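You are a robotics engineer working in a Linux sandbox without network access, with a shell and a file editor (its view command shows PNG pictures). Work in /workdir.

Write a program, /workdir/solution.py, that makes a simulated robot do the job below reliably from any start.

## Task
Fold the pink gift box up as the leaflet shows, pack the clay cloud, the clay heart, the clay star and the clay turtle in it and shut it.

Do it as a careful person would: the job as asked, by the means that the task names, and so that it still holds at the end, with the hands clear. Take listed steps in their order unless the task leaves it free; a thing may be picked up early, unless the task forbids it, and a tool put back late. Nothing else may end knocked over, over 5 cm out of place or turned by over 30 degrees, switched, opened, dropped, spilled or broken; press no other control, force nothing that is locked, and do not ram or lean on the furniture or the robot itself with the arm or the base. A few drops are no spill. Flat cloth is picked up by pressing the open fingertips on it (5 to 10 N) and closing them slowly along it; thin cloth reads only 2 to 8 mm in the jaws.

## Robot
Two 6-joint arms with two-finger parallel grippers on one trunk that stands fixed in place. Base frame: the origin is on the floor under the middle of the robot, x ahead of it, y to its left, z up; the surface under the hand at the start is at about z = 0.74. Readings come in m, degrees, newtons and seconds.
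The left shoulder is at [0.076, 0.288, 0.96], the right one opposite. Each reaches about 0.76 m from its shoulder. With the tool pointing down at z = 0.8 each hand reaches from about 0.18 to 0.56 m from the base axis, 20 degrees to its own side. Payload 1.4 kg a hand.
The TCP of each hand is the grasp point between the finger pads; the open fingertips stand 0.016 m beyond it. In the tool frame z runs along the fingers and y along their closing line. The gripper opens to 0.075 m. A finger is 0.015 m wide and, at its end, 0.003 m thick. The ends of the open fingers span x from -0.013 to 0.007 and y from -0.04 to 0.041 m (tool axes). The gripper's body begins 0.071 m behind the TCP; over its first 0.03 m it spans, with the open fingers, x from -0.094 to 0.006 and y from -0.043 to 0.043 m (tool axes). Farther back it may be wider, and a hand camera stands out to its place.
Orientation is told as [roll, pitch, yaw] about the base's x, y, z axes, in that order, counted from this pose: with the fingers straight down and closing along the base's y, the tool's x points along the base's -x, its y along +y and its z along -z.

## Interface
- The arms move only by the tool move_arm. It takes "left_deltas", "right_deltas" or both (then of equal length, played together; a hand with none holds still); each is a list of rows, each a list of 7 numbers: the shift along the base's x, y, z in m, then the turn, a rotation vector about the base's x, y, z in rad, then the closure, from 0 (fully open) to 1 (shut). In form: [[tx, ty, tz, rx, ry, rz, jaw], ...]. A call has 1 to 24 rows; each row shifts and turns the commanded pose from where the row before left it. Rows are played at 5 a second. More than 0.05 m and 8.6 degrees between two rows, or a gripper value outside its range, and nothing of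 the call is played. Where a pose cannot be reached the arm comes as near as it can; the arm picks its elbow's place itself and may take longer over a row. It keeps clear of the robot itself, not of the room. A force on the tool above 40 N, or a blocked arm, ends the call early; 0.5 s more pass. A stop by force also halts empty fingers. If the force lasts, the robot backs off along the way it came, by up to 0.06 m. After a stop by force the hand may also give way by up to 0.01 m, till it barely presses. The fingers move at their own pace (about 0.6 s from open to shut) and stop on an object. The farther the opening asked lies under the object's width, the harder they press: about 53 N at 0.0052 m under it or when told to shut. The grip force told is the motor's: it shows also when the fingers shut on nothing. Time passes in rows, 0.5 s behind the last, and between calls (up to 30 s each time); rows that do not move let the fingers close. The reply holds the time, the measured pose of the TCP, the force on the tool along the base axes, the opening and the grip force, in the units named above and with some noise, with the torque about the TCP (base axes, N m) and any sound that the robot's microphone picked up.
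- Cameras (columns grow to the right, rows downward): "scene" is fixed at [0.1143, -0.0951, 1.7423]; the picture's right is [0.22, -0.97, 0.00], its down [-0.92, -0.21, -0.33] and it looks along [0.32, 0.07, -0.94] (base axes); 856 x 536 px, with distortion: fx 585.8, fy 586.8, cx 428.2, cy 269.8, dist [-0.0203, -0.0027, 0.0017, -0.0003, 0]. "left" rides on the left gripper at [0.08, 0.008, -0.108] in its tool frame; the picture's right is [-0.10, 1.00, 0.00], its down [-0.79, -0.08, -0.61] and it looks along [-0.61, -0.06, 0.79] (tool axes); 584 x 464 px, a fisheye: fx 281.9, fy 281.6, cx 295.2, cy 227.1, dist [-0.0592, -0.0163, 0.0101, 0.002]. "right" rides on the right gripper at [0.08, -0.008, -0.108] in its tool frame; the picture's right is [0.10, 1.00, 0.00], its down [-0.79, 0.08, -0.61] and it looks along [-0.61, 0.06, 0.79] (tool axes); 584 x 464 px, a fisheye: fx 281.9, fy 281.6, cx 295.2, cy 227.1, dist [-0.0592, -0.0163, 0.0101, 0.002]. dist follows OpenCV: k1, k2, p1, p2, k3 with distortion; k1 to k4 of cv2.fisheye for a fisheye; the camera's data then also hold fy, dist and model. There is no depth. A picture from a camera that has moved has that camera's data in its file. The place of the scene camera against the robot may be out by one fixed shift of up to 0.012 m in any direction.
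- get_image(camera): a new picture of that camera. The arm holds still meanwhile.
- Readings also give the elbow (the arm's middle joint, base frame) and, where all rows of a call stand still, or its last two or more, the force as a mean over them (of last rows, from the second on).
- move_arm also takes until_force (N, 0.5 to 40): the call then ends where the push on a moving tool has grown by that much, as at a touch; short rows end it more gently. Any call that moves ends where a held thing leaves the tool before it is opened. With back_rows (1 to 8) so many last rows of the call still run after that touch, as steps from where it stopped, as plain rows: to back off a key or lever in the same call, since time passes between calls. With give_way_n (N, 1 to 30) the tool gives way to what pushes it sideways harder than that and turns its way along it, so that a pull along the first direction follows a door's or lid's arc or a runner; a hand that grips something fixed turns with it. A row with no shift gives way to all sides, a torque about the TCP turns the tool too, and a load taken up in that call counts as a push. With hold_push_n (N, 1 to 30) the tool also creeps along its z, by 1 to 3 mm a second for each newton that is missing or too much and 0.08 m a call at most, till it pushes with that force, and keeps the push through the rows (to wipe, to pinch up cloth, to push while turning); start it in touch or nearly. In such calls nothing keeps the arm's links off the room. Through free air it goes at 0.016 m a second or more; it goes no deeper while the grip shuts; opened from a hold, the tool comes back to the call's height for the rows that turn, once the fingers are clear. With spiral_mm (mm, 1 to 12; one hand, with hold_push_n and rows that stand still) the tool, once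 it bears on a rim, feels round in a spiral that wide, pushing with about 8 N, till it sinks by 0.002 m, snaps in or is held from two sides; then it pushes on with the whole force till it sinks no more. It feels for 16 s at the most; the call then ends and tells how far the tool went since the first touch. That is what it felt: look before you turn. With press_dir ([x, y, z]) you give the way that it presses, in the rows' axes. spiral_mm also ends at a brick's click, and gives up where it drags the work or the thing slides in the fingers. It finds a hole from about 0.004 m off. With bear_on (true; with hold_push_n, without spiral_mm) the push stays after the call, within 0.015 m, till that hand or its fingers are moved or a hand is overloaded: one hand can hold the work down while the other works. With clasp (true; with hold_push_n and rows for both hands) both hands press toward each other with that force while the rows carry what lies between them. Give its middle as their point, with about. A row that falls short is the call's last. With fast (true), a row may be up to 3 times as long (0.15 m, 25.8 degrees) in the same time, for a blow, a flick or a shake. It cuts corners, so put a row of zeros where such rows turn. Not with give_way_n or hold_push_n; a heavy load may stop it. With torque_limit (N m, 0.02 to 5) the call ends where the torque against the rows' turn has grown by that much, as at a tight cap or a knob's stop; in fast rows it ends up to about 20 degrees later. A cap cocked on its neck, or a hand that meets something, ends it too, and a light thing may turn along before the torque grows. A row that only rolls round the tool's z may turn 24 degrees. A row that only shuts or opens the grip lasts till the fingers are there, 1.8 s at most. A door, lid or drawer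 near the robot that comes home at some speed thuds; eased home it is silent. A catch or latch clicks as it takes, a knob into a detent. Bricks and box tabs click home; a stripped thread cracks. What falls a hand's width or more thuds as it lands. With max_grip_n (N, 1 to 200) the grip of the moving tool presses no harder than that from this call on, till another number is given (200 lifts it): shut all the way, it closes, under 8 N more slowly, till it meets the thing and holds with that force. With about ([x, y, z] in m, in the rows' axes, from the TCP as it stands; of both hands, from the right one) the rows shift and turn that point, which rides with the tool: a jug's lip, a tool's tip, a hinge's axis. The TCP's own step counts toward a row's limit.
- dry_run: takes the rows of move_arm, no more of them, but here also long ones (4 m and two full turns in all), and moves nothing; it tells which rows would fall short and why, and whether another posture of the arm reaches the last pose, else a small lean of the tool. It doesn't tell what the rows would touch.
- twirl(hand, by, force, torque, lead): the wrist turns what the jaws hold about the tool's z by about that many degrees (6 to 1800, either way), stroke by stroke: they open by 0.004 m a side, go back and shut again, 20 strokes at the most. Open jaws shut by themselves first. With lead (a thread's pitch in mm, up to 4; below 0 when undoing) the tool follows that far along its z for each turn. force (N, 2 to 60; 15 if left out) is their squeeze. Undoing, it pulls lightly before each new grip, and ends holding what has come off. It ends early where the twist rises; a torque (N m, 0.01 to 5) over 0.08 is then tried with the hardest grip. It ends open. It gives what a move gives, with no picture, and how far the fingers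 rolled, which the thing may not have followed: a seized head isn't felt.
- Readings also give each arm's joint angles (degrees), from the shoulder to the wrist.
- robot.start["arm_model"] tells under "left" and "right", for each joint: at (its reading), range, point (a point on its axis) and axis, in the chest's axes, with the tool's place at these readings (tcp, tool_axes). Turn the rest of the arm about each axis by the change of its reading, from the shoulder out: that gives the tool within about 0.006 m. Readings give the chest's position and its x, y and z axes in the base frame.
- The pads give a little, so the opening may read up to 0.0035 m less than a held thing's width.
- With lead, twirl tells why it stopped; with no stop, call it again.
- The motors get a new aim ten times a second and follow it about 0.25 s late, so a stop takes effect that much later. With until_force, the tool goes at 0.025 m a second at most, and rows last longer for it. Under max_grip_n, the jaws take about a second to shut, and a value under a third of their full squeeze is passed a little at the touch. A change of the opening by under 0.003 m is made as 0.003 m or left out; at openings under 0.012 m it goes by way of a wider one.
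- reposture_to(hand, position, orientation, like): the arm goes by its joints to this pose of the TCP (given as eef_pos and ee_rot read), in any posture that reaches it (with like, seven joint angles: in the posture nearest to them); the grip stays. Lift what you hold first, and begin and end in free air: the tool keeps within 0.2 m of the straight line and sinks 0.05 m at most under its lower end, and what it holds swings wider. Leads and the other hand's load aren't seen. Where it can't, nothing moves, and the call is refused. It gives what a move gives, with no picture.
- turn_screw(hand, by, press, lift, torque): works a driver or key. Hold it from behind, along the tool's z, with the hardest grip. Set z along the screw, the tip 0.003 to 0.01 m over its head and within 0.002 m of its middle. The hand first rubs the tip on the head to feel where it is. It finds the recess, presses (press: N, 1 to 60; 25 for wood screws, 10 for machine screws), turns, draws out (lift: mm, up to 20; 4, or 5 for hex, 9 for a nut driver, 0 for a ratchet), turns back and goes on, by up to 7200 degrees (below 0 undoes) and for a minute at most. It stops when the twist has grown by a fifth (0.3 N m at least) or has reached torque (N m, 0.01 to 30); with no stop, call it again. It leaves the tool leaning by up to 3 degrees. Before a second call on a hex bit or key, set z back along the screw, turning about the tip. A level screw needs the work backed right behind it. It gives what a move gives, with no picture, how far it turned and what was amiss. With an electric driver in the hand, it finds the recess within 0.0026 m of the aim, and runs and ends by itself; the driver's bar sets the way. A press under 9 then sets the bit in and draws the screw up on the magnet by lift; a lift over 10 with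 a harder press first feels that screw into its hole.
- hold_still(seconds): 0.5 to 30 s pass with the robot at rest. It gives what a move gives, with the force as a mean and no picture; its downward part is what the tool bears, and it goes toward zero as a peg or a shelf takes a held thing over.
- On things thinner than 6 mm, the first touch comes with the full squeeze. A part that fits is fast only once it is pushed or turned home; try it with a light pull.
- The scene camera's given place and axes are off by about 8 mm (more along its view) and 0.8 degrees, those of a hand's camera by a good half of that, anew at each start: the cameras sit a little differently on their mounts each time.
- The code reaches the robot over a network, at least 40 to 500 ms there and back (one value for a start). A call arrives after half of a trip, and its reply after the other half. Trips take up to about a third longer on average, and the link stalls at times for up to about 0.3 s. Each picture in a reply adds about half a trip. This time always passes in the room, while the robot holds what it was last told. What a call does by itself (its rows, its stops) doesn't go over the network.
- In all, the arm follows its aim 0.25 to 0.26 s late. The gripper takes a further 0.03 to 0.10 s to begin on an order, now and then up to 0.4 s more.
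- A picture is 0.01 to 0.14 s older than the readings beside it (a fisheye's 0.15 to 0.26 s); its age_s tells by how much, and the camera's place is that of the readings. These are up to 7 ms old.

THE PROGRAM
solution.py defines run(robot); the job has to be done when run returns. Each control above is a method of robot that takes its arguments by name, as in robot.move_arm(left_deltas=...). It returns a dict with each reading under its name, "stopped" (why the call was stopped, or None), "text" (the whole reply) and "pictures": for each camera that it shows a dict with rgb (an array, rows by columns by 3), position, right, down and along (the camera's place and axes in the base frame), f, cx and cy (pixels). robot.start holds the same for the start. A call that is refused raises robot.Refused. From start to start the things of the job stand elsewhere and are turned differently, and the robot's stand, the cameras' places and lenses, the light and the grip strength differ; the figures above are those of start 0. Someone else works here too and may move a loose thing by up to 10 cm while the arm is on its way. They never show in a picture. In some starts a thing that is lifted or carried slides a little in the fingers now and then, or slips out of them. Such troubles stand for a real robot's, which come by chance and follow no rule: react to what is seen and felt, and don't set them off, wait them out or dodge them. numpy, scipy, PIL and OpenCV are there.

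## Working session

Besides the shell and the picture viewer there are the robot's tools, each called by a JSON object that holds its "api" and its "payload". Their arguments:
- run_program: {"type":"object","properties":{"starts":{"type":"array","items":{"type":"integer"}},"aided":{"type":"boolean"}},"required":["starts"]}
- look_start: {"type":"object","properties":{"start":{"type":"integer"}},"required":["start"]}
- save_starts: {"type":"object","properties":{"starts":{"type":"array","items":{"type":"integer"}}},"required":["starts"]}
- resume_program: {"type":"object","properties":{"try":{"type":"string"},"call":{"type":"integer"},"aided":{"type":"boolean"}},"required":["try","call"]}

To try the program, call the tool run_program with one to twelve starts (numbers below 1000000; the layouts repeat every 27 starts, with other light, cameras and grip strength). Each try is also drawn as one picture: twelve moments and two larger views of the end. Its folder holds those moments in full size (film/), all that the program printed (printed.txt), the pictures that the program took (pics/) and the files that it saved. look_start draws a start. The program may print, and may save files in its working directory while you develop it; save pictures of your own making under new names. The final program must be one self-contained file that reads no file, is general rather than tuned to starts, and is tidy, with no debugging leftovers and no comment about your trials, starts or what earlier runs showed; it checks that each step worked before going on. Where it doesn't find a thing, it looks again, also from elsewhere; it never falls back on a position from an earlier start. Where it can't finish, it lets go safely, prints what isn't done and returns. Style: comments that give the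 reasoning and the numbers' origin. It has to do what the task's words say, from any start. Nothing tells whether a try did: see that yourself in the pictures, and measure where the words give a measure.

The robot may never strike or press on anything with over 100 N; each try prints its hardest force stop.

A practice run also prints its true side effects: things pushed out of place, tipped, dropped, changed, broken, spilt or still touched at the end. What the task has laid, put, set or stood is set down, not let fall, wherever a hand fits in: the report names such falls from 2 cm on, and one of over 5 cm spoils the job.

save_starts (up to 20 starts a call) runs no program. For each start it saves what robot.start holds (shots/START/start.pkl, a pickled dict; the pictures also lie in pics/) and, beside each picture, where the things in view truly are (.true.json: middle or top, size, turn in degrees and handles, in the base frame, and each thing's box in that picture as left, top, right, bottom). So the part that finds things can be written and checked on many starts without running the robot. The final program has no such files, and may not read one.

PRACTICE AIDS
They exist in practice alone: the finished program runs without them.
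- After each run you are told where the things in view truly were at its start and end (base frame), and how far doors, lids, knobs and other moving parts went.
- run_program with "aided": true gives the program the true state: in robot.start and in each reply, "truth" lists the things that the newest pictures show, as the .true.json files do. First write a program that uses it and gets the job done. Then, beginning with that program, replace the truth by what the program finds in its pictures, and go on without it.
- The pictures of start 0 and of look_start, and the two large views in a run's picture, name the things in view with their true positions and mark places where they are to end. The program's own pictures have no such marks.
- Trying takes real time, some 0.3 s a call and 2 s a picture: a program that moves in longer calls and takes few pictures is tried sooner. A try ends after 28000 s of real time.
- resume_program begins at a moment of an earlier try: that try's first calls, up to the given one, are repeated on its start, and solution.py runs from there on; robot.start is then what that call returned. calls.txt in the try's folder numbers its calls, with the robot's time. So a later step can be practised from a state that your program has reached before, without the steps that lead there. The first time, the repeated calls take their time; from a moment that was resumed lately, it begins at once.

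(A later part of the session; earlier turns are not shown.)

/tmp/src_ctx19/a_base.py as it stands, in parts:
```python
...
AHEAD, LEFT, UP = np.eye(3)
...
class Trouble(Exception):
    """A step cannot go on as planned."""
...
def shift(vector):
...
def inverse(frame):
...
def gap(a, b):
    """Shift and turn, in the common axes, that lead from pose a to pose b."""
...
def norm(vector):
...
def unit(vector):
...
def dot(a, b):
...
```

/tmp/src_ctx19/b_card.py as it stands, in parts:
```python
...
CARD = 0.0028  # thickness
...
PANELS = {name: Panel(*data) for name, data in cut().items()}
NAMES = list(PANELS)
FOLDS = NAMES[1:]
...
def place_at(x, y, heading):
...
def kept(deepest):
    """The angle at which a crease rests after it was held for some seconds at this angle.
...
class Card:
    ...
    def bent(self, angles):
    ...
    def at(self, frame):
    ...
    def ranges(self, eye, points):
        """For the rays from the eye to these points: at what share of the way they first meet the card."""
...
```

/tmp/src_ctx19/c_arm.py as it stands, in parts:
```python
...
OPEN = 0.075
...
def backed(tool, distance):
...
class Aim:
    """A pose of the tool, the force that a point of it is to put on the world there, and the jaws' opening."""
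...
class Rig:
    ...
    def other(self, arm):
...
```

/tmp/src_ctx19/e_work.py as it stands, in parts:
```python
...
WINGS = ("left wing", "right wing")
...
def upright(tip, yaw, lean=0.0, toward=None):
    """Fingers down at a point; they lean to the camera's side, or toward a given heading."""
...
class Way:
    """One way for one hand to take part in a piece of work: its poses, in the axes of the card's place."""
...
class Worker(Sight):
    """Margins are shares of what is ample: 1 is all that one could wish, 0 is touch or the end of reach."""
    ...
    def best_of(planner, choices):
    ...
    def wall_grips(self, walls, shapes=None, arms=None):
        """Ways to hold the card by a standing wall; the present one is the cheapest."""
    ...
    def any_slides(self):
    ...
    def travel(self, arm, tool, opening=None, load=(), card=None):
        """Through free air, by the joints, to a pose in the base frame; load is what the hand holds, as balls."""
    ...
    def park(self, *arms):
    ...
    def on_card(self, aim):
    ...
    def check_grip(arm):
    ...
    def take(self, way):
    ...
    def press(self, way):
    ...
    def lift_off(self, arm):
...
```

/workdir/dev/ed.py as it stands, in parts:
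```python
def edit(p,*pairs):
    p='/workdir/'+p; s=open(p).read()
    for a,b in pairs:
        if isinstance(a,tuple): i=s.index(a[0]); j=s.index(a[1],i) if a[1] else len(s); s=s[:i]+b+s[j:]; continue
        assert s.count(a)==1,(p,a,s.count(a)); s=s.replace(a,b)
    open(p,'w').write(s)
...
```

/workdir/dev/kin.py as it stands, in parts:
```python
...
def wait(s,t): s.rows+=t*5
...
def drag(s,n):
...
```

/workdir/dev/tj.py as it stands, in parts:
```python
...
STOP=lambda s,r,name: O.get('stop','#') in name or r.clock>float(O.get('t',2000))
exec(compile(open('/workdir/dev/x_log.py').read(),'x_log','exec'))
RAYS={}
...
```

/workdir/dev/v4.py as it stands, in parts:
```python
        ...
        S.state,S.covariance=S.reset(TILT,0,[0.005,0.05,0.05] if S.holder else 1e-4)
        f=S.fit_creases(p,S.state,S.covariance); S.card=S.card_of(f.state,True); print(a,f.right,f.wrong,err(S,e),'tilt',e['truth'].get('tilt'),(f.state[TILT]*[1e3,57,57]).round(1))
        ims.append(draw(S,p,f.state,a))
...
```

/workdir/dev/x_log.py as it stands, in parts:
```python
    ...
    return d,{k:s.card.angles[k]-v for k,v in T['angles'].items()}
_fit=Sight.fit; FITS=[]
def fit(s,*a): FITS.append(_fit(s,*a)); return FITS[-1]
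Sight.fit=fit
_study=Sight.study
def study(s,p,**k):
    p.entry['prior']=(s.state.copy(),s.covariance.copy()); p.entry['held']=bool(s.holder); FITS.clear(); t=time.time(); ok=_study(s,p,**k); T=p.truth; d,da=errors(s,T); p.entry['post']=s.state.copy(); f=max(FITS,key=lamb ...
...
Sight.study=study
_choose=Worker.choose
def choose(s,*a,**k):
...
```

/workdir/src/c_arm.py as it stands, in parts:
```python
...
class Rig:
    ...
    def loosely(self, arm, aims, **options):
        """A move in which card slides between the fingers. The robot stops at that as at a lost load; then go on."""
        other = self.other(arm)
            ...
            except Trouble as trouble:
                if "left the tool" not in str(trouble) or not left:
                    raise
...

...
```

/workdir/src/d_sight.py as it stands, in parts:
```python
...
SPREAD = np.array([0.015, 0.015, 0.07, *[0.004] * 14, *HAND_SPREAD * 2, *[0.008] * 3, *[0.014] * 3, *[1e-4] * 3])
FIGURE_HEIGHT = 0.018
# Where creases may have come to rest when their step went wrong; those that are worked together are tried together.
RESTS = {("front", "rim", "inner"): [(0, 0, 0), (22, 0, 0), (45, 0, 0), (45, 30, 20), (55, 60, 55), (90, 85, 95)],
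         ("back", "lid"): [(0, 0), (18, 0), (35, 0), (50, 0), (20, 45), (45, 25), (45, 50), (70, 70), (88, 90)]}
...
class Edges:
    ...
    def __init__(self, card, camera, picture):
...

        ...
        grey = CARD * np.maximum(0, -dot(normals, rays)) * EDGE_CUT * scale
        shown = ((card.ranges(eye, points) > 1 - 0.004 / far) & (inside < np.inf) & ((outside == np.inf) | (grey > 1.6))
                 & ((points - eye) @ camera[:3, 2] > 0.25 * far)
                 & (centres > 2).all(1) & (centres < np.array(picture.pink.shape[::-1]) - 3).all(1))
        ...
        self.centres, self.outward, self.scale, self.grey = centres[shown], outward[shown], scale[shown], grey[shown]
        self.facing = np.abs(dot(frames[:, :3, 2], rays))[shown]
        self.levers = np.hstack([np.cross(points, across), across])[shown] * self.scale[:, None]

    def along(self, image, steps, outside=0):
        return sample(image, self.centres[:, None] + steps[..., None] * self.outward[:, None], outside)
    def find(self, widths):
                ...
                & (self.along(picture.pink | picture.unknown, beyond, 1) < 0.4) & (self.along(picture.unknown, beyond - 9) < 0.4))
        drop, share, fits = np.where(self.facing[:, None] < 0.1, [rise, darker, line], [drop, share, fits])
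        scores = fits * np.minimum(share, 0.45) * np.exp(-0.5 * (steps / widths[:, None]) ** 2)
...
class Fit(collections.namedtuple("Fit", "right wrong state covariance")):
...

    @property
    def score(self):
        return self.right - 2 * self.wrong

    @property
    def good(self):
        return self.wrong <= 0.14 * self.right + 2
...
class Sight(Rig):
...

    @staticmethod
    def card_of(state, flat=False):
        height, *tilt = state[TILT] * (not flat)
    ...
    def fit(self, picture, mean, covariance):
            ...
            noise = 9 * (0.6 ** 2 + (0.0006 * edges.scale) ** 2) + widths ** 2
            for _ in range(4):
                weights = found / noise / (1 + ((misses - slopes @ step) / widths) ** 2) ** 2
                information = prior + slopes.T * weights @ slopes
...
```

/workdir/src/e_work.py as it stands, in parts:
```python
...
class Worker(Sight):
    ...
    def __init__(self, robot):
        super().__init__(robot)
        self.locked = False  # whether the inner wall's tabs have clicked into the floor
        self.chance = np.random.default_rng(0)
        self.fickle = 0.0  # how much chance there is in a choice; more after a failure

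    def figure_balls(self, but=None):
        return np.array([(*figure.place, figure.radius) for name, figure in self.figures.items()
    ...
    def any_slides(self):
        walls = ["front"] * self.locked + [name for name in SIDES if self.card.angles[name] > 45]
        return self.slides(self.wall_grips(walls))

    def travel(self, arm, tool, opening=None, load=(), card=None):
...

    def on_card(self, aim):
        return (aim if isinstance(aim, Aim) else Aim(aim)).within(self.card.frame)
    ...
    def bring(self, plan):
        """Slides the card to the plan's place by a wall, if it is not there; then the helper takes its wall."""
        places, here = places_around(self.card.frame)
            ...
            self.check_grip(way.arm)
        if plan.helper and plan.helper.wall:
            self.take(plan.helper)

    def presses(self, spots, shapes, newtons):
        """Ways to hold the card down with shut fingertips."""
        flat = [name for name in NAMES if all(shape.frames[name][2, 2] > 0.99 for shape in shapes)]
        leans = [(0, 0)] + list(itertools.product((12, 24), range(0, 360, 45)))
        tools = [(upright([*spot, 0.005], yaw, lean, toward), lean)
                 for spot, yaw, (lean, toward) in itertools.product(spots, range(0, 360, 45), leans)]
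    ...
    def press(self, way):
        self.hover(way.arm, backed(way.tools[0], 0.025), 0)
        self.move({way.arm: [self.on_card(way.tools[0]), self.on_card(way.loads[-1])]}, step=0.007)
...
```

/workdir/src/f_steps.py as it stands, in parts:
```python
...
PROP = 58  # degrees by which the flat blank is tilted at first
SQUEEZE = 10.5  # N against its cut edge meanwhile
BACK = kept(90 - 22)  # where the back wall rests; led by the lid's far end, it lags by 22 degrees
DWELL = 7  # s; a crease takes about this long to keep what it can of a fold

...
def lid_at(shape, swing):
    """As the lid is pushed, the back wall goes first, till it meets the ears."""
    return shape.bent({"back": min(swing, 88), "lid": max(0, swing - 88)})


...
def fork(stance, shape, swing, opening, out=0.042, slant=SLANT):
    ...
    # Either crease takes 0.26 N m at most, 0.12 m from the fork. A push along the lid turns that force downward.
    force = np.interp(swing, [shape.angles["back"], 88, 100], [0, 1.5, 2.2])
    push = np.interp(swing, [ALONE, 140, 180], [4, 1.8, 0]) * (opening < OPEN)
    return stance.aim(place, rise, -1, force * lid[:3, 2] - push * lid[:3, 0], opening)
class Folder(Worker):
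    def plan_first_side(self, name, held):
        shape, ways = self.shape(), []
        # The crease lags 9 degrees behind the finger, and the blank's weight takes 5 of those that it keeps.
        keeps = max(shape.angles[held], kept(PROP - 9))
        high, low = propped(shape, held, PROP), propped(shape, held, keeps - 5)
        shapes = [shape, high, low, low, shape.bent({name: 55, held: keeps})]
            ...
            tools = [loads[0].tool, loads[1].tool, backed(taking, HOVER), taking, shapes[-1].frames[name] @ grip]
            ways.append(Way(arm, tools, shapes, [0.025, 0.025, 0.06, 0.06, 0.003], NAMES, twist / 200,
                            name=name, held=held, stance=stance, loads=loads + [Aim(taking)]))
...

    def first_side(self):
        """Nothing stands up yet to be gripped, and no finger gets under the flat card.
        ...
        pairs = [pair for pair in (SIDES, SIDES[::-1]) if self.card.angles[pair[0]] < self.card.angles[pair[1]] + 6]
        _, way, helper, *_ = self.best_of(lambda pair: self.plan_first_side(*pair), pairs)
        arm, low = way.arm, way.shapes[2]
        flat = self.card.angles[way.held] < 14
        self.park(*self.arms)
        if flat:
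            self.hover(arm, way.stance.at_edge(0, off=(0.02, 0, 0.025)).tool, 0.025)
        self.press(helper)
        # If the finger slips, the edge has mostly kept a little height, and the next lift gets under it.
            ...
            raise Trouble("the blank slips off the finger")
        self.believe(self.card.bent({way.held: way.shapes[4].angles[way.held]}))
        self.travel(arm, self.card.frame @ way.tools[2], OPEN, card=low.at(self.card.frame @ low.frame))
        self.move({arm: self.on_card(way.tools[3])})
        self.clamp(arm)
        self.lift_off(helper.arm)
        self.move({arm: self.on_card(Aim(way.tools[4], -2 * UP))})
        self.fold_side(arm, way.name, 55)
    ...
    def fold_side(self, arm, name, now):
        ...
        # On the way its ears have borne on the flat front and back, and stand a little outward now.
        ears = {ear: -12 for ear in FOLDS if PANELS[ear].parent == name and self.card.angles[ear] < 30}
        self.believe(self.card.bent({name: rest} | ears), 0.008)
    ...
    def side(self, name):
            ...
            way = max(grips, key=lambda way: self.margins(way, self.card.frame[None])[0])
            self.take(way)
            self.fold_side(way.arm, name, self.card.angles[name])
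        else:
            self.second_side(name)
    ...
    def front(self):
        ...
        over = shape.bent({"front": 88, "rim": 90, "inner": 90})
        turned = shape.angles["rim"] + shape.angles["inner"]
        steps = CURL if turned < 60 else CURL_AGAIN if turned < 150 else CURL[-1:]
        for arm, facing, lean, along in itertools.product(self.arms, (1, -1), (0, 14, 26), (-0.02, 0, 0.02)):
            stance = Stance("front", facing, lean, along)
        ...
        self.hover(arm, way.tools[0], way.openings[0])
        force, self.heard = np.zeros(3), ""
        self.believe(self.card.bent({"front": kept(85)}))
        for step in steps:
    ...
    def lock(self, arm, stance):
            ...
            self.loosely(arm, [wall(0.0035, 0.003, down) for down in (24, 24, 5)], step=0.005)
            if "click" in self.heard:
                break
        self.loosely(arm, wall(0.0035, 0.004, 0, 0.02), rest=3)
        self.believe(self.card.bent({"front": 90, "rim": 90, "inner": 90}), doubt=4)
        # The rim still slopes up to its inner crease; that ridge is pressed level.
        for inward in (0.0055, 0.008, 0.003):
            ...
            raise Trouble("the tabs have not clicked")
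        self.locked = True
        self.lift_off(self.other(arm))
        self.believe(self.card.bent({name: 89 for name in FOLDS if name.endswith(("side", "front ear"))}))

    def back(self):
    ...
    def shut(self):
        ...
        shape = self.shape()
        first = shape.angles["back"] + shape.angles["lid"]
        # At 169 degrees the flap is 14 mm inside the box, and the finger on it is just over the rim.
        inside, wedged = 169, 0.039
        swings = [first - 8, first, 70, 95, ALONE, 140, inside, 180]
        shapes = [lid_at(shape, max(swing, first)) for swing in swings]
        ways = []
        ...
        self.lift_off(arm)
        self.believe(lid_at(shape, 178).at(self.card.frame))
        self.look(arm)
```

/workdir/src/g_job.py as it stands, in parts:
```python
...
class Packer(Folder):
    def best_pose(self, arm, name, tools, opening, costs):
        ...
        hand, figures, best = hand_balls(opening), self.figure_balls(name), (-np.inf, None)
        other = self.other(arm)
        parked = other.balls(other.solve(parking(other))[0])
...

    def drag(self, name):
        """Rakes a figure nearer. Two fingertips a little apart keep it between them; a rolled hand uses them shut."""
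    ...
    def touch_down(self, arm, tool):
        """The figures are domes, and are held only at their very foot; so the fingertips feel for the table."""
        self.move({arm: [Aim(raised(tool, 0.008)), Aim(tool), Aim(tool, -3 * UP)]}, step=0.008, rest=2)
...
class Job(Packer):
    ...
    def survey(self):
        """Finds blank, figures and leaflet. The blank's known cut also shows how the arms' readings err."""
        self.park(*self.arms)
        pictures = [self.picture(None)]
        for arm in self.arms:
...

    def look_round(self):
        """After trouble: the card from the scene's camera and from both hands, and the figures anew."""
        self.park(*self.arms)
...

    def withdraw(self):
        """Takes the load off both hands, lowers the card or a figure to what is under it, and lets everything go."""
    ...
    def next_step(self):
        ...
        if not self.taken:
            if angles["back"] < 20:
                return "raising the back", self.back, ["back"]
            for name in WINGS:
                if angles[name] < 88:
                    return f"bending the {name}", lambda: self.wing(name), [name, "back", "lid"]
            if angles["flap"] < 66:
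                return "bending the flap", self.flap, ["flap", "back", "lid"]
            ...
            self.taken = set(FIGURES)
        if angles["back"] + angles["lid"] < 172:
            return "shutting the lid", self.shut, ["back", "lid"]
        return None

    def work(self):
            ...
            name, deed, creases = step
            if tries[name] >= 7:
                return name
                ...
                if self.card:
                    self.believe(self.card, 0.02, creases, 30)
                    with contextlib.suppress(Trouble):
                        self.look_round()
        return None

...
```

View /workdir/pics/a.jpg

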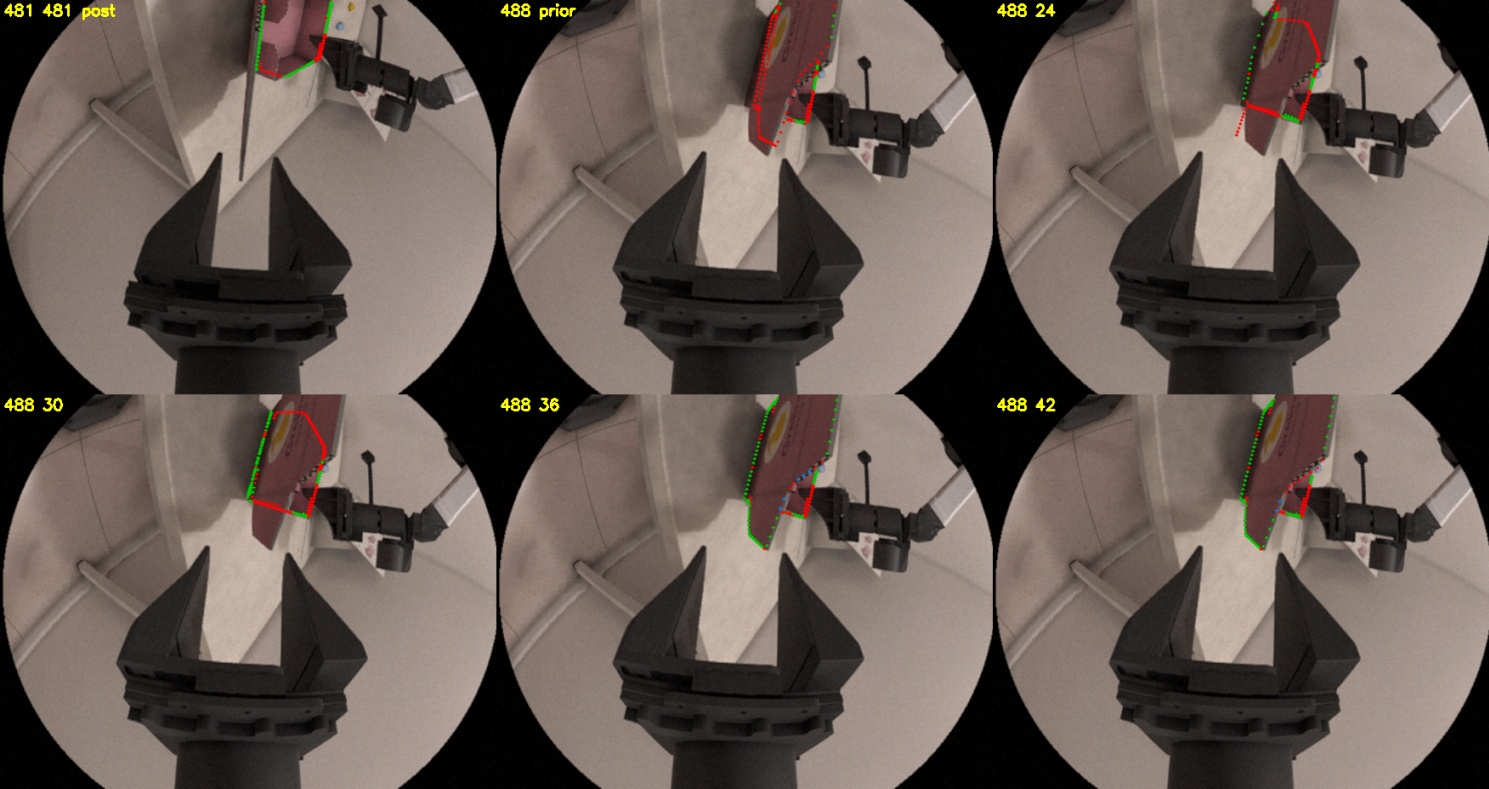

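```bash
cd /workdir; cat > /tmp/e.py <<'E'
exec(open('/workdir/dev/ed.py').read())
edit(D,
('''        shown = ((card.ranges(eye, points) > 1 - 0.004 / far) & (inside < np.inf) & ((outside == np.inf) | (grey > 1.6))
''','''        facing = np.abs(dot(frames[:, :3, 2], rays))
        shown = ((card.ranges(eye, points) > 1 - 0.004 / far) & ((outside == np.inf) | (grey > 1.6))
                 & ((inside < np.inf) | (facing < EDGE_ON) & (grey > 1.6))
'''),
('self.facing = np.abs(dot(frames[:, :3, 2], rays))[shown]','self.facing = facing[shown]'),
('self.facing[:, None] < 0.1,','self.facing[:, None] < EDGE_ON,'),
('FIGURE_HEIGHT = 0.018\n','FIGURE_HEIGHT = 0.018\nEDGE_ON = 0.1  # sine of the angle under which a panel is too thin to show its colour\n'))
E
python /tmp/e.py; sed -i 's/f=S.fit_creases(p,S.state,S.covariance); S.card/f=S.fit(p,S.state,S.covariance); print("back %.1f"%np.degrees(f.state[6]),end=" "); S.card/' dev/v4.py; python dev/v4.py 5:481 5:526 13:576 16:524 20:544 19:394 0:231 5:567 5:610
```

```text
back 36.3 5:481 96 2.0 [ 7 -2  0] rim=93-4 right side=90-6 tilt 0 [-1.5  0.1  0.3]
back 35.4 5:526 96 19.0 [ 4 -5  0]  tilt 0 [-0.2  0.3  0.5]
back 32.4 13:576 138 12.5 [-12  13   0] left front ear=90-4 rim=82+5 inner=98-8 right front ear=90-4 tilt 0 [-0.6  0.3  0.5]
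back 32.6 16:524 139 21.0 [-3  2 -1] left front ear=90-4 rim=95-8 inner=86+4 right front ear=90-4 tilt 2 [-0.4  0.7 -1.3]
back 33.4 20:544 137 21.0 [-5  0  0] left front ear=90-4 rim=93-6 tilt 2 [-0.2  0.7 -1. ]
back 0.4 19:394 105 31.0 [-1  7  2]  tilt 0 [-0. -0. -0.]
back -0.1 0:231 96 15.0 [-13  -2  -2] left front ear=-16+15 left side=89-5 right front ear=-12+9 left back ear=-16+15 tilt 0 [ 0. -0. -0.]
back 31.9 5:567 127 25.5 [5 0 0]  tilt 0 [-2.1  0.1  0. ]
back 32.3 5:610 113 1.0 [ 4 -6 -1]  tilt 0 [-0.6 -0.3 -0. ]
```

View /workdir/pics/a.jpg

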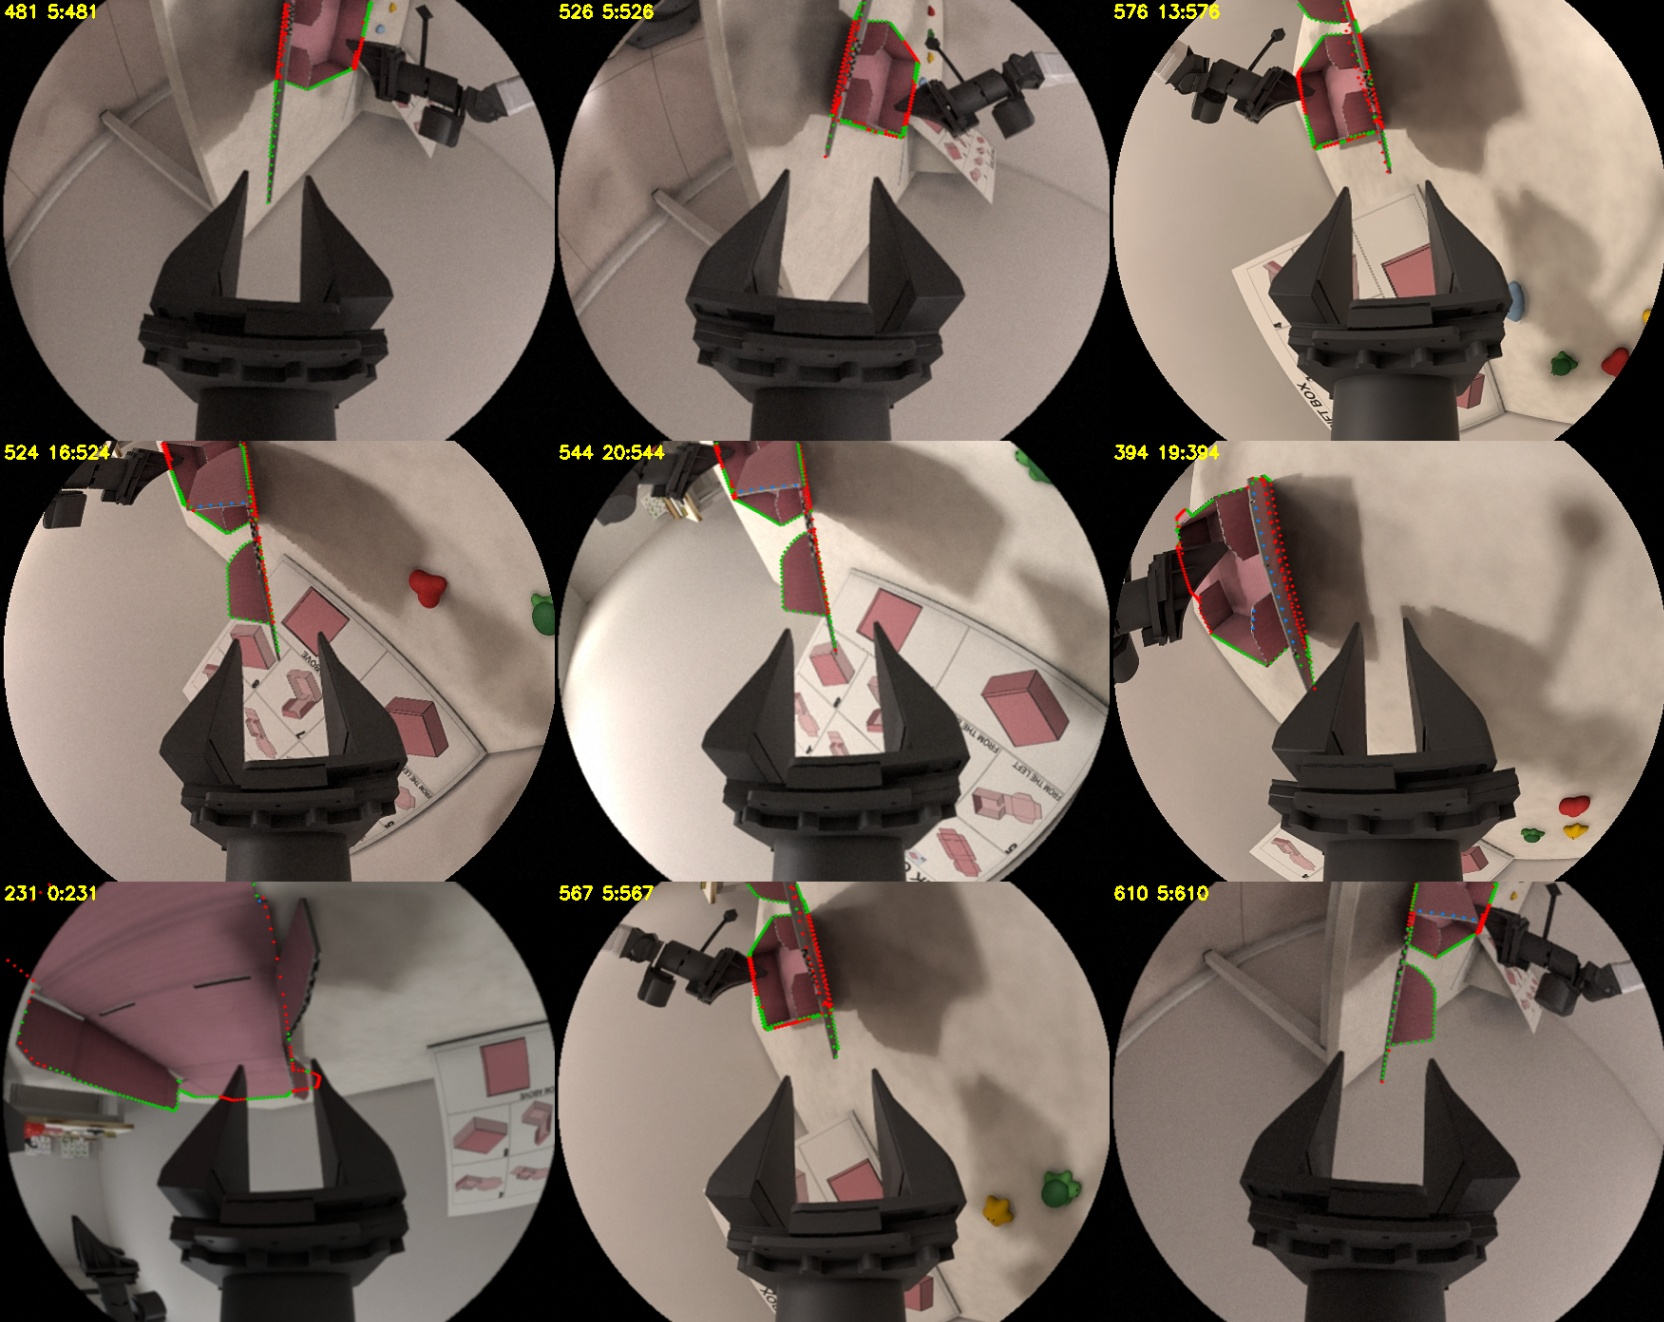

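```bash
cd /workdir; (python dev/v5.py 0 1 2 4 5 8 > /tmp/o1 2>&1 & python dev/v5.py 9 13 14 16 19 20 > /tmp/o2 2>&1; wait); cat /tmp/o1 /tmp/o2 | grep -v "rim=[0-9]*[+-][0-9]\b" | cut -c1-200
```

```text
start0 702 r 1 good 123/8 [-6 -9 -1] rim=94-10 0s
start0 754 s 3 good 440/62 [-5 -6 -1] flap=89+39 37s
start0 766 l 1 fair 94/22 [ 0 -3 -2] left side=91+8 1s
start0 831 r 1 BAD  [  46 -158  -12] lid=81+9 back=5+83 1s
start0 837 l 1 BAD  [-121  -48   16] back=15-10 1s
start0 841 s 3 good 515/44 [-3 -7 -1] flap=72+22 5s
start0 917 r 1 fair 137/22 [-9  0 -1] back=15+82 1s
start0 923 l 1 fair 123/36 [-9 -5  0] back=15-24 1s
start0 932 r 1 BAD  [ 3  1 -1] flap=89-18 lid=49+49 1s
start0 976 r 1 fair 152/30 [-6 -3 -1] back=14+85 lid=48+32 flap=89-18 1s
start0 981 l 1 fair 109/27 [ 0 -3 -1] front=90-6 left side=91+7 1s
start0 1043 r 1 good 143/17 [-4  2 -1] back=12+83 1s
063_start0 {'good': 73, 'fair': 5, 'BAD': 3} 63s
063_start1 {'good': 16} 19s
start2 66 l 1 fair 71/13 [  0 -10  -2]  1s
063_start2 {'good': 12, 'fair': 1} 6s
063_start4 {'good': 10} 4s
start5 244 r 1 good 58/9 [3 0 0] right back ear=-10+6 right front ear=-10+12 left back ear=-13+8 0s
start5 258 r 1 good 154/20 [ 5 -5  1] right front ear=-10+11 left back ear=-13+7 0s
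start5 268 r 1 BAD  [ 4 -5  2] right front ear=-10+11 left back ear=-13+7 1s
start5 526 r 1 fair 97/17 [ 4 -5  0]  1s
start5 567 l 1 fair 138/22 [ 3  0 -1]  1s
063_start5 {'good': 47, 'BAD': 1, 'fair': 2} 37s
063_start8 {'good': 31} 16s
063_start9 {'good': 27} 7s
start13 263 l 1 good 89/2 [-9  6  2] right back ear=-14+10 0s
start13 785 r 1 fair 93/29 [ 1 14 -4] flap=117-29 front=90-6 lid=91-10 back=87-6 1s
start13 866 r 1 BAD  [ 114 -117   -2] lid=83+7 flap=97-9 back=-0+88 1s
start13 870 r 1 BAD  [-35  10 -83] lid=100-16 flap=77+20 1s
063_start13 {'good': 67, 'fair': 1, 'BAD': 2} 30s
063_start14 {'good': 21} 21s
start16 136 l 1 fair 87/16 [-4 -3 -1]  1s
063_start16 {'good': 49, 'fair': 1} 35s
start19 394 l 1 fair 105/31 [-1  7  2]  1s
start19 445 s 3 good 634/4 [1 8 1] rim=84-34 inner=96-46 4s
start19 516 s 3 good 610/2 [1 8 1] rim=94-44 inner=86-36 3s
063_start19 {'good': 36, 'fair': 1} 13s
start20 248 l 1 good 83/5 [-6 -5  0] right back ear=-0-12 right side=82+8 right front ear=-1-8 0s
start20 255 r 1 good 80/0 [-6 -3  0] right back ear=-1-11 0s
start20 268 r 1 good 147/14 [-4 -4 -1] right back ear=-1-11 right front ear=-1-11 0s
start20 280 r 1 good 104/14 [-4 -2  0] right back ear=-1-10 right side=82+7 0s
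start20 287 l 1 good 69/0 [-8 -5  0] right front ear=-1-11 right side=82+6 right back ear=-1-12 0s
start20 411 l 1 fair 123/24 [-5 -4  0]  1s
start20 707 s 3 good 445/8 [-3 -1  0] left wing=93-10 5s
start20 718 s 3 good 443/11 [-3 -1  0] left wing=93-11 5s
063_start20 {'good': 61, 'fair': 1} 27s
```

```bash
cd /workdir; cat > /tmp/e.py <<'E'
exec(open('/workdir/dev/ed.py').read())
edit(C,
(('''        """A move in which card slides between the fingers.''','''        other = self.other(arm)'''),
'''        """A move in which card slides or snaps. The robot stops at that as at a lost load or a knock; then go on."""
'''),
('''if "left the tool" not in str(trouble) or not left:''','''if not left or "left the tool" not in str(trouble) and "40 N" not in str(trouble):'''))
edit(E,
('''        self.locked = False  # whether the inner wall's tabs have clicked into the floor
''',''),
('''    def figure_balls(self''','''    @property
    def locked(self):
        """Whether the inner wall's tabs have gone into the floor."""
        return "click" in self.heard

    def figure_balls(self'''),
('''        return self.slides(self.wall_grips(walls))
''','''        if walls:
            return self.slides(self.wall_grips(walls))
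        # Card clings to fingertips more than to the table, so the open jaws can slide and turn the flat blank.
        spots = [(x, y, CARD) for x, y in ((0, 0), (0, 0.04), (0, -0.04), (0.08, 0))]
        return self.slides([Way(arm, tool, [self.shape()], 0.07, NAMES, 0.15, loads=[Aim(tool, -10 * UP)])
                            for arm, spot, yaw, lean in itertools.product(self.arms, spots, range(0, 360, 45), (0, 20))
                            for tool in [upright(spot, yaw, lean)]])
'''),
('''        """Slides the card to the plan's place by a wall, if it is not there; then the helper takes its wall."""''',
 '''        """Slides the card to the plan's place, if it is not there; then the helper takes its wall."""'''),
(('''            self.take(way)
            self.park(self.other(way.arm))
            held =''','''        if plan.helper and plan.helper.wall:'''),
'''            self.slide(way, [place_at(*places[node]) for node in path])
'''),
('''    def presses(self, spots, shapes, newtons):
        """Ways to hold the card down with shut fingertips."""
        flat = [name for name in NAMES if all(shape.frames[name][2, 2] > 0.99 for shape in shapes)]
''','''    def slide(self, way, frames):
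        arm = way.arm
        if way.wall:
            self.take(way)
        self.park(self.other(arm))
        if not way.wall:
            self.press(way)
        held = inverse(self.card.frame) @ arm.aim.tool
        # The table's friction is 0.4 of what presses the card on it.
        down = 0 if way.wall else norm(arm.force)
        force = down * (0.4 * unit(frames[-1][:3, 3] - frames[0][:3, 3] + 1e-9) - UP)
        self.move({arm: [Aim(frame @ held, force) for frame in frames]}, step=0.02 if way.wall else 0.01, rest=1)
        self.believe(self.card.at(frames[-1]), 0.008 if way.wall else 0.02)
        if way.wall:
            self.check_grip(arm)
        else:
            self.lift_off(arm)
            self.travel(arm, shift(0.08 * UP) @ arm.aim.tool)
            self.look(arm)

    def presses(self, spots, shapes, newtons, height=0.005):
        """Ways to hold the card down with shut fingertips."""
        flat = [name for name in NAMES if all(abs(shape.frames[name][2, 2]) > 0.99 for shape in shapes)]
'''),
('upright([*spot, 0.005], yaw','upright([*spot, height], yaw'),
('backed(way.tools[0], 0.025), 0)','backed(way.tools[0], 0.025), way.openings[0])'),
)
edit(F,
('''DWELL = 7 ''','''TRAY = {name: 90 for name in FOLDS if name.endswith(("side", "front ear", "front", "rim", "inner"))}  # once locked
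DWELL = 7 '''),
('''    return shape.bent({"back": min(swing, 88), "lid": max(0, swing - 88)})
''','''    lid = max(shape.angles["lid"], swing - 88)
    return shape.bent({"back": swing - lid, "lid": lid})
'''),
('''    force = np.interp(swing, [shape.angles["back"], 88, 100], [0, 1.5, 2.2])
''','''    force = np.interp(swing - shape.angles["back"] - shape.angles["lid"], [0, 55, 68], [0, 1.5, 2.2])
'''),
('def plan_first_side(self, name, held):','def plan_first_side(self, name, held, slides=()):'),
(('''            ways.append(Way(arm, tools, shapes, [0.025, 0.025, 0.06''','''    def first_side(self):'''),
'''            ways.append(Way(arm, tools[first:], shapes[first:], [0.025, 0.025, 0.06, 0.06, 0.003][first:], NAMES,
                            twist / 200, name=name, held=held, stance=stance, loads=loads[first:] + [Aim(taking)]))
        spot = PANELS[held].crease[:2] + 0.014 * PANELS[held].outward[:2]
        return self.choose(ways, self.presses([spot], [propped(shape, held, 0), high, low][first:], 14), slides)

'''),
('''        keeps = max(shape.angles[held], kept(PROP - 9))
''','''        keeps = shape.angles[held] if shape.angles[held] >= PROPPED else kept(PROP - 9)
        first = 2 * (shape.angles[held] >= PROPPED)  # a side that has kept a fold props the blank without a lift
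'''),
('''SQUEEZE = 10.5''','''PROPPED = 15  # a side that rests at this angle lets a finger get under it
SQUEEZE = 10.5'''),
(('''        _, way, helper, *_ = self.best_of(lambda pair''','''        self.park(*self.arms)
        if flat:'''),
'''        try:
            _, way, helper, *_ = self.best_of(lambda pair: self.plan_first_side(*pair), pairs)
        except Trouble:
            slides = self.any_slides()
            return self.bring(self.best_of(lambda pair: self.plan_first_side(*pair, slides), pairs))
        arm, low, flat = way.arm, way.shapes[-2], self.card.angles[way.held] < PROPPED
'''),
('way.shapes[4].angles[way.held]}))','way.shapes[-1].angles[way.held]}))'),
('self.card.frame @ way.tools[2], OPEN, card=low','self.card.frame @ way.tools[-3], OPEN, card=low'),
('self.move({arm: self.on_card(way.tools[3])})','self.move({arm: self.on_card(way.tools[-2])})'),
('Aim(way.tools[4], -2 * UP)','Aim(way.tools[-1], -2 * UP)'),
('ears = {ear: -12 for','ears = {ear: -10 for'),
('''        turned = shape.angles["rim"] + shape.angles["inner"]
        steps = CURL if turned < 60 else CURL_AGAIN if turned < 150 else CURL[-1:]
''','''        # The front stays upright only if the tabs stand on the floor.
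        turned = shape.angles["rim"] + shape.angles["inner"]
        steps = CURL if turned < 60 else CURL_AGAIN if shape.angles["front"] < 78 else CURL[-1:]
'''),
('''        force, self.heard = np.zeros(3), ""
''','''        force = np.zeros(3)
'''),
('''            if "click" in self.heard:
                break
        self.loosely(arm, wall(0.0035, 0.004, 0, 0.02), rest=3)
        self.believe(self.card.bent({"front": 90, "rim": 90, "inner": 90}), doubt=4)
''','''            if self.locked:
                break
        self.loosely(arm, wall(0.0035, 0.004, 0, 0.02), rest=3)
        self.believe(self.card.bent(TRAY), doubt=4)
'''),
('''            if "click" in self.heard:
                break
        else:''','''            if self.locked:
                break
        else:'''),
('''        self.locked = True
        self.lift_off(self.other(arm))
        self.believe(self.card.bent({name: 89 for name in FOLDS if name.endswith(("side", "front ear"))}))
''','''        self.lift_off(self.other(arm))
'''),
('''        swings = [first - 8, first, 70, 95, ALONE, 140, inside, 180]
''','''        swings = [first - 8, first, *np.maximum(first, [70, 95]), ALONE, 140, inside, 180]
'''),
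('''        first = shape.angles["back"] + shape.angles["lid"]
''','''        first = min(shape.angles["back"] + shape.angles["lid"], ALONE)
'''),
('''        self.believe(lid_at(shape, 178).at(self.card.frame))
        self.look(arm)
''','''        self.check_lid()

    def press_lid(self):
        """A lid that stands ajar with its flap inside is pressed home."""
        shape = self.shape()
        way = self.choose(self.presses([(-0.045, -0.02), (-0.045, 0.02)], [lid_at(shape, 180)], 14, 0.054),
                          slides=()).way
        way.tools = shift(0.03 * UP) @ way.tools
        self.park(self.other(way.arm))
        self.press(way)
        self.wait(DWELL)
        self.lift_off(way.arm)
        self.check_lid()

    def check_lid(self):
        """From straight above, an open tray looks much like a shut box; so it is looked at from all round."""
        self.believe(self.card.bent({"back": 88, "lid": 90, "flap": 88}), 0.005, ["back", "lid"], 30)
        self.look_round()
'''),
)
# look_round moves to Worker
s=open('/workdir/'+G).read(); i=s.index('    def look_round(self):'); j=s.index('    def withdraw(self):'); body=s[i:j]; open('/workdir/'+G,'w').write(s[:i]+s[j:])
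edit(E,('    def on_card(self, aim):',body.replace('"""After trouble: the card from','"""The card from')+'    def on_card(self, aim):'))
edit(G,
(('''        for _ in range(4):
            self.travel(arm, over(tool), opening)''','''    def drag(self'''),
'''        for number in range(4):
            before = self.figures[name].place
            self.travel(arm, over(tool), opening)
            self.figures[name].spread = 0.05
            if name not in self.look(arm, strict=False):
                raise Trouble(f"the {name} is not where it was seen")
            if number and norm(self.figures[name].place - before) < 0.012:
                return arm, shift(self.figures[name].place - before) @ tool, more
            arm, tool, more = plan([arm])
            if norm(gap(over(tool), arm.tool) * [1, 1, 1, 0.03, 0.03, 0.03]) < 0.03:
                return arm, tool, more
        raise Trouble(f"the {name} does not stay where it was seen")

'''),
(('''        """The figures are domes, and are held only''','''    @staticmethod
    def check_figure'''),
'''        """The figures are domes, and are held only at their very foot; so the fingertips stay pressed on the table."""
        self.loosely(arm, [Aim(raised(tool, 0.008)), Aim(tool), Aim(tool, -4 * UP)], step=0.004, rest=1)

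'''),
('''            if angles["back"] < 20:
''','''            if angles["back"] < 20 and max(angles[name] for name in WINGS) < 45:
'''),
('if angles[name] < 88:','if angles[name] < (86 if angles["flap"] < 45 else 75):'),
('if angles["flap"] < 66:','if angles["flap"] < 60:'),
('''        if angles["back"] + angles["lid"] < 172:
            return "shutting the lid", self.shut, ["back", "lid"]
''','''        if angles["back"] + angles["lid"] < 158:
            return "shutting the lid", self.shut, ["back", "lid", "flap"]
        if angles["back"] + angles["lid"] < 175:
            return "pressing the lid home", self.press_lid, ["back", "lid"]
'''),
('''            if tries[name] >= 7:''','''            if tries[name] >= 10 or failures[name] >= 7:'''),
('''                    self.believe(self.card, 0.02, creases, 30)
''','''                    self.believe(self.card, 0.02, creases, 30)
                    if self.locked:
                        self.believe(self.card.bent(TRAY), loose=TRAY, doubt=3)
'''),
)
edit('dev/x_log.py',
(('def study(s,p,**k):','_choose=Worker.choose'),'''def study(s,ps,*a):
    p=ps[0]; p.entry['prior']=(s.state.copy(),s.covariance.copy()); p.entry['held']=bool(s.holder); p.entry['with']=[q.entry['n'] for q in ps]; FITS.clear(); ok=_study(s,ps,*a); T=dict(angles={})
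    for q in ps[::-1]: T['angles'].update(q.truth['angles']); T.update({k:v for k,v in q.truth.items() if k!='angles'})
    d,da=errors(s,T); p.entry['post']=s.state.copy(); f=max(FITS,key=lambda f:f.score)
    log('   look',s.robot.n,''.join(q.entry['cam'][0] for q in ps),'BAD' if not ok else 'ok' if f.good else 'fair','%d/%d'%(f.right,f.wrong),*(['x%d'%len(FITS)] if len(FITS)>1 else []),(d*[1e3,1e3,1]).round().astype(int),*(['tilt',T['tilt']] if T.get('tilt',0)>1 else []),' '.join('%s=%.0f%+.0f'%(short(k),T['angles'][k],v) for k,v in da.items() if abs(v)>4.5))
    return ok
Sight.study=study
'''),
('''_fit=Sight.fit; FITS=[]''','''_fit=Sight.fit_all; FITS=[]'''),('Sight.fit=fit\n','Sight.fit_all=fit\n'),
)
E
python /tmp/e.py; grep -n "locked\|GUARD" dev/kin.py dev/tj.py dev/tw.py dev/u4.py dev/u8.py dev/x_log.py dev/twin.py | cut -c1-200; cat dev/kin.py dev/tj.sh dev/kin.sh
```

```text
dev/tj.py:8:SAVE=f'/tmp/tw{N}/'; LOG=SAVE+'log.txt'; open(LOG,'w'); GUARD=O.get('guard','0')=='1'
dev/u8.py:6:B=place_at(x,y,a); mass=kw.pop('mass',.05); W=Twin(20,box=B,angles=ang,figs=FAR,**kw); W.m.body('floor').mass+=mass; W.run(.5); W.start['truth']=W.truth(); J=Folder(W); J.locked=True; J.ta
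dev/x_log.py:6:GUARD=globals().get('GUARD',True); LOG=globals().get('LOG','log.txt'); STOP=globals().get('STOP',None); RESUME=globals().get('RESUME',None); SAVE=globals().get('SAVE','')
dev/x_log.py:180:        if s.card and s.locked and s.card.angles['flap']>60: s.taken=set(FIGURES)
"""planner-only run: every move succeeds. kin.py LAYOUT... [stop=word] [v=1]"""
import os; os.environ['OMP_NUM_THREADS']='1'
exec(open('/workdir/dev/rl.py').read()); import json,traceback
exec(open('/workdir/dev/x_truth.py').read().split('\n')[5])
O=dict(a.split('=') for a in sys.argv[1:] if '=' in a); NS=[int(a) for a in sys.argv[1:] if '=' not in a]
def play(s,rows,options):
    s.rows+=len(next(iter(rows.values())))+4
    for a in rows:
        a.joints=a.goal.copy(); a.reading=a.chain.forward(a.joints)[0]
        a.opening=a.wanted_opening or (.035 if 0<len(s.taken)<4 else .0087 if 'front' in [f.name for f in traceback.extract_stack()] else .0023)
    s.heard+='click'
Rig.play=play
def wait(s,t): s.rows+=t*5
Rig.wait=wait
def look(s,arm,strict=True,**k): s.rows+=8; return list(s.figures)
Sight.look=look; Worker.robot_allows=lambda *a: True
def survey(s):
    T={t['name']:t for f in glob.glob(f'/workdir/shots/{N%27}/pics/*.true.json') for t in json.load(open(f))['things']}; b=T['pink gift box']
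    rng=np.random.default_rng(N); j=(N>=27)*1.
    s.state[PLACE]=np.array([*b['centre'][:2],np.radians((b['yaw']+270)%360-180)])+j*rng.normal(size=3)*[.01,.01,.03]; s.card=s.card_of(s.state)
    for a in s.arms: a.offsets=j*rng.normal(size=6)*np.radians([1.5,.8,.8,3,2,3])
    for k in FIGURES:
        t=T['clay '+k]; g=np.stack(np.meshgrid(np.linspace(-1,1,21),np.linspace(-1,1,21),0),-1).reshape(-1,3); g=g[norm(g)<=1]*[.026 if k=='cloud' else .019,.017,0]
        s.figures[k]=Figure(np.array([*t['centre'][:2],.75]),g@about(UP,t['yaw']).T,.002)
    a,b=np.array(LEAF[N%27]).reshape(2,2); d=unit(b-a); A=np.array([[d[1],-d[0]],d]); s.leaflet=A,np.array([A@a-.025,A@b+[.15,.015]])
    s.bounds(np.array([[*a,0],[*b,0]]))
Job.survey=survey
_choose=Worker.choose
def choose(s,*a,**k):
    p=_choose(s,*a,**k); s.last=p; return p
Worker.choose=choose
_drag=Packer.drag
def drag(s,n):
    a,t,p=s.plan_drag(n); pl=s.figures[n].place; OUT.append('<%s r%.2f l%.0f ro%.0f b%.0f>'%(n[0],norm((pl-a.chain.foot)[:2]),np.degrees(np.arccos(-t[2,2])),np.degrees(np.arcsin(t[2,1])),-1e3*(apply(t,TIP+[.006,0,0])-pl)@unit(p))); _drag(s,n)
Packer.drag=drag
_next=Job.next_step
def next_step(s):
    st=_next(s)
    if s.name: OUT.append(s.name+(':%.2f'%s.last.score if s.last else '')+('@%.2f,%.2f,%.0f'%tuple(flat_place(s.card.frame)) if O.get('v') and s.last else ''))
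    s.last=None; s.name=st and ''.join(w[:2] for w in st[0].split() if w not in('the',))
    return None if st and O.get('stop','#') in st[0] else st
Job.next_step=next_step
def print_(*a): OUT.append('[%s]'%' '.join(map(str,a)).split(': ')[-1])
_wd=Job.withdraw
def withdraw(s):
    if O.get('why'):
        tb=sys.exc_info()[2]; fr=[f for f,_ in traceback.walk_tb(tb)]; _p(sys.exc_info()[1],[(f.f_code.co_name,f.f_lineno) for f in fr[1:]]); globals()['FR']={f.f_code.co_name:f.f_locals for f in fr}; exec(open(O['why']).read(),globals()); sys.exit()
    _wd(s)
Job.withdraw=withdraw
Job.look_round=lambda s: s.park(*s.arms)
_p=print
if 'diag' in O: exec(open('/workdir/dev/diag.py').read())
for N in NS:
    OUT=[]; t=time.time(); print=print_
    S=Job(types.SimpleNamespace(start=start('x_start%d'%N),Refused=KeyError)); S.rows=0; S.name=None
    if 'job' in O: r,n=O['job'].split(':'); R=S.robot; S=job(r,int(n)); S.robot=R; S.rows=0; S.name=None; S.fickle=0; OUT.append(''); exec(O.get('do','pass'))
    try: left=S.work()
    except Exception: left=traceback.format_exc()[-600:]
    print=_p; print(N,'LEFT '+left if left else 'ok','%.0fs robot %.0fs'%(time.time()-t,S.rows/5),' '.join(OUT[1:]),flush=True)
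#!/bin/sh
# tj.sh "starts" opts : twin runs, two at a time
cd /workdir; S="$1"; shift; for n in $S; do echo $n; done | xargs -P 2 -I{} sh -c "timeout 540 python dev/tj.py {} $* > /tmp/o{}.txt 2>&1; cat /tmp/o{}.txt | tail -5"
#!/bin/sh
cd /workdir; S="$1"; shift; for n in $S; do echo $n; done | xargs -P 2 -I{} sh -c "timeout 400 python3 dev/kin.py {} $* 2>&1 | tail -12"
```

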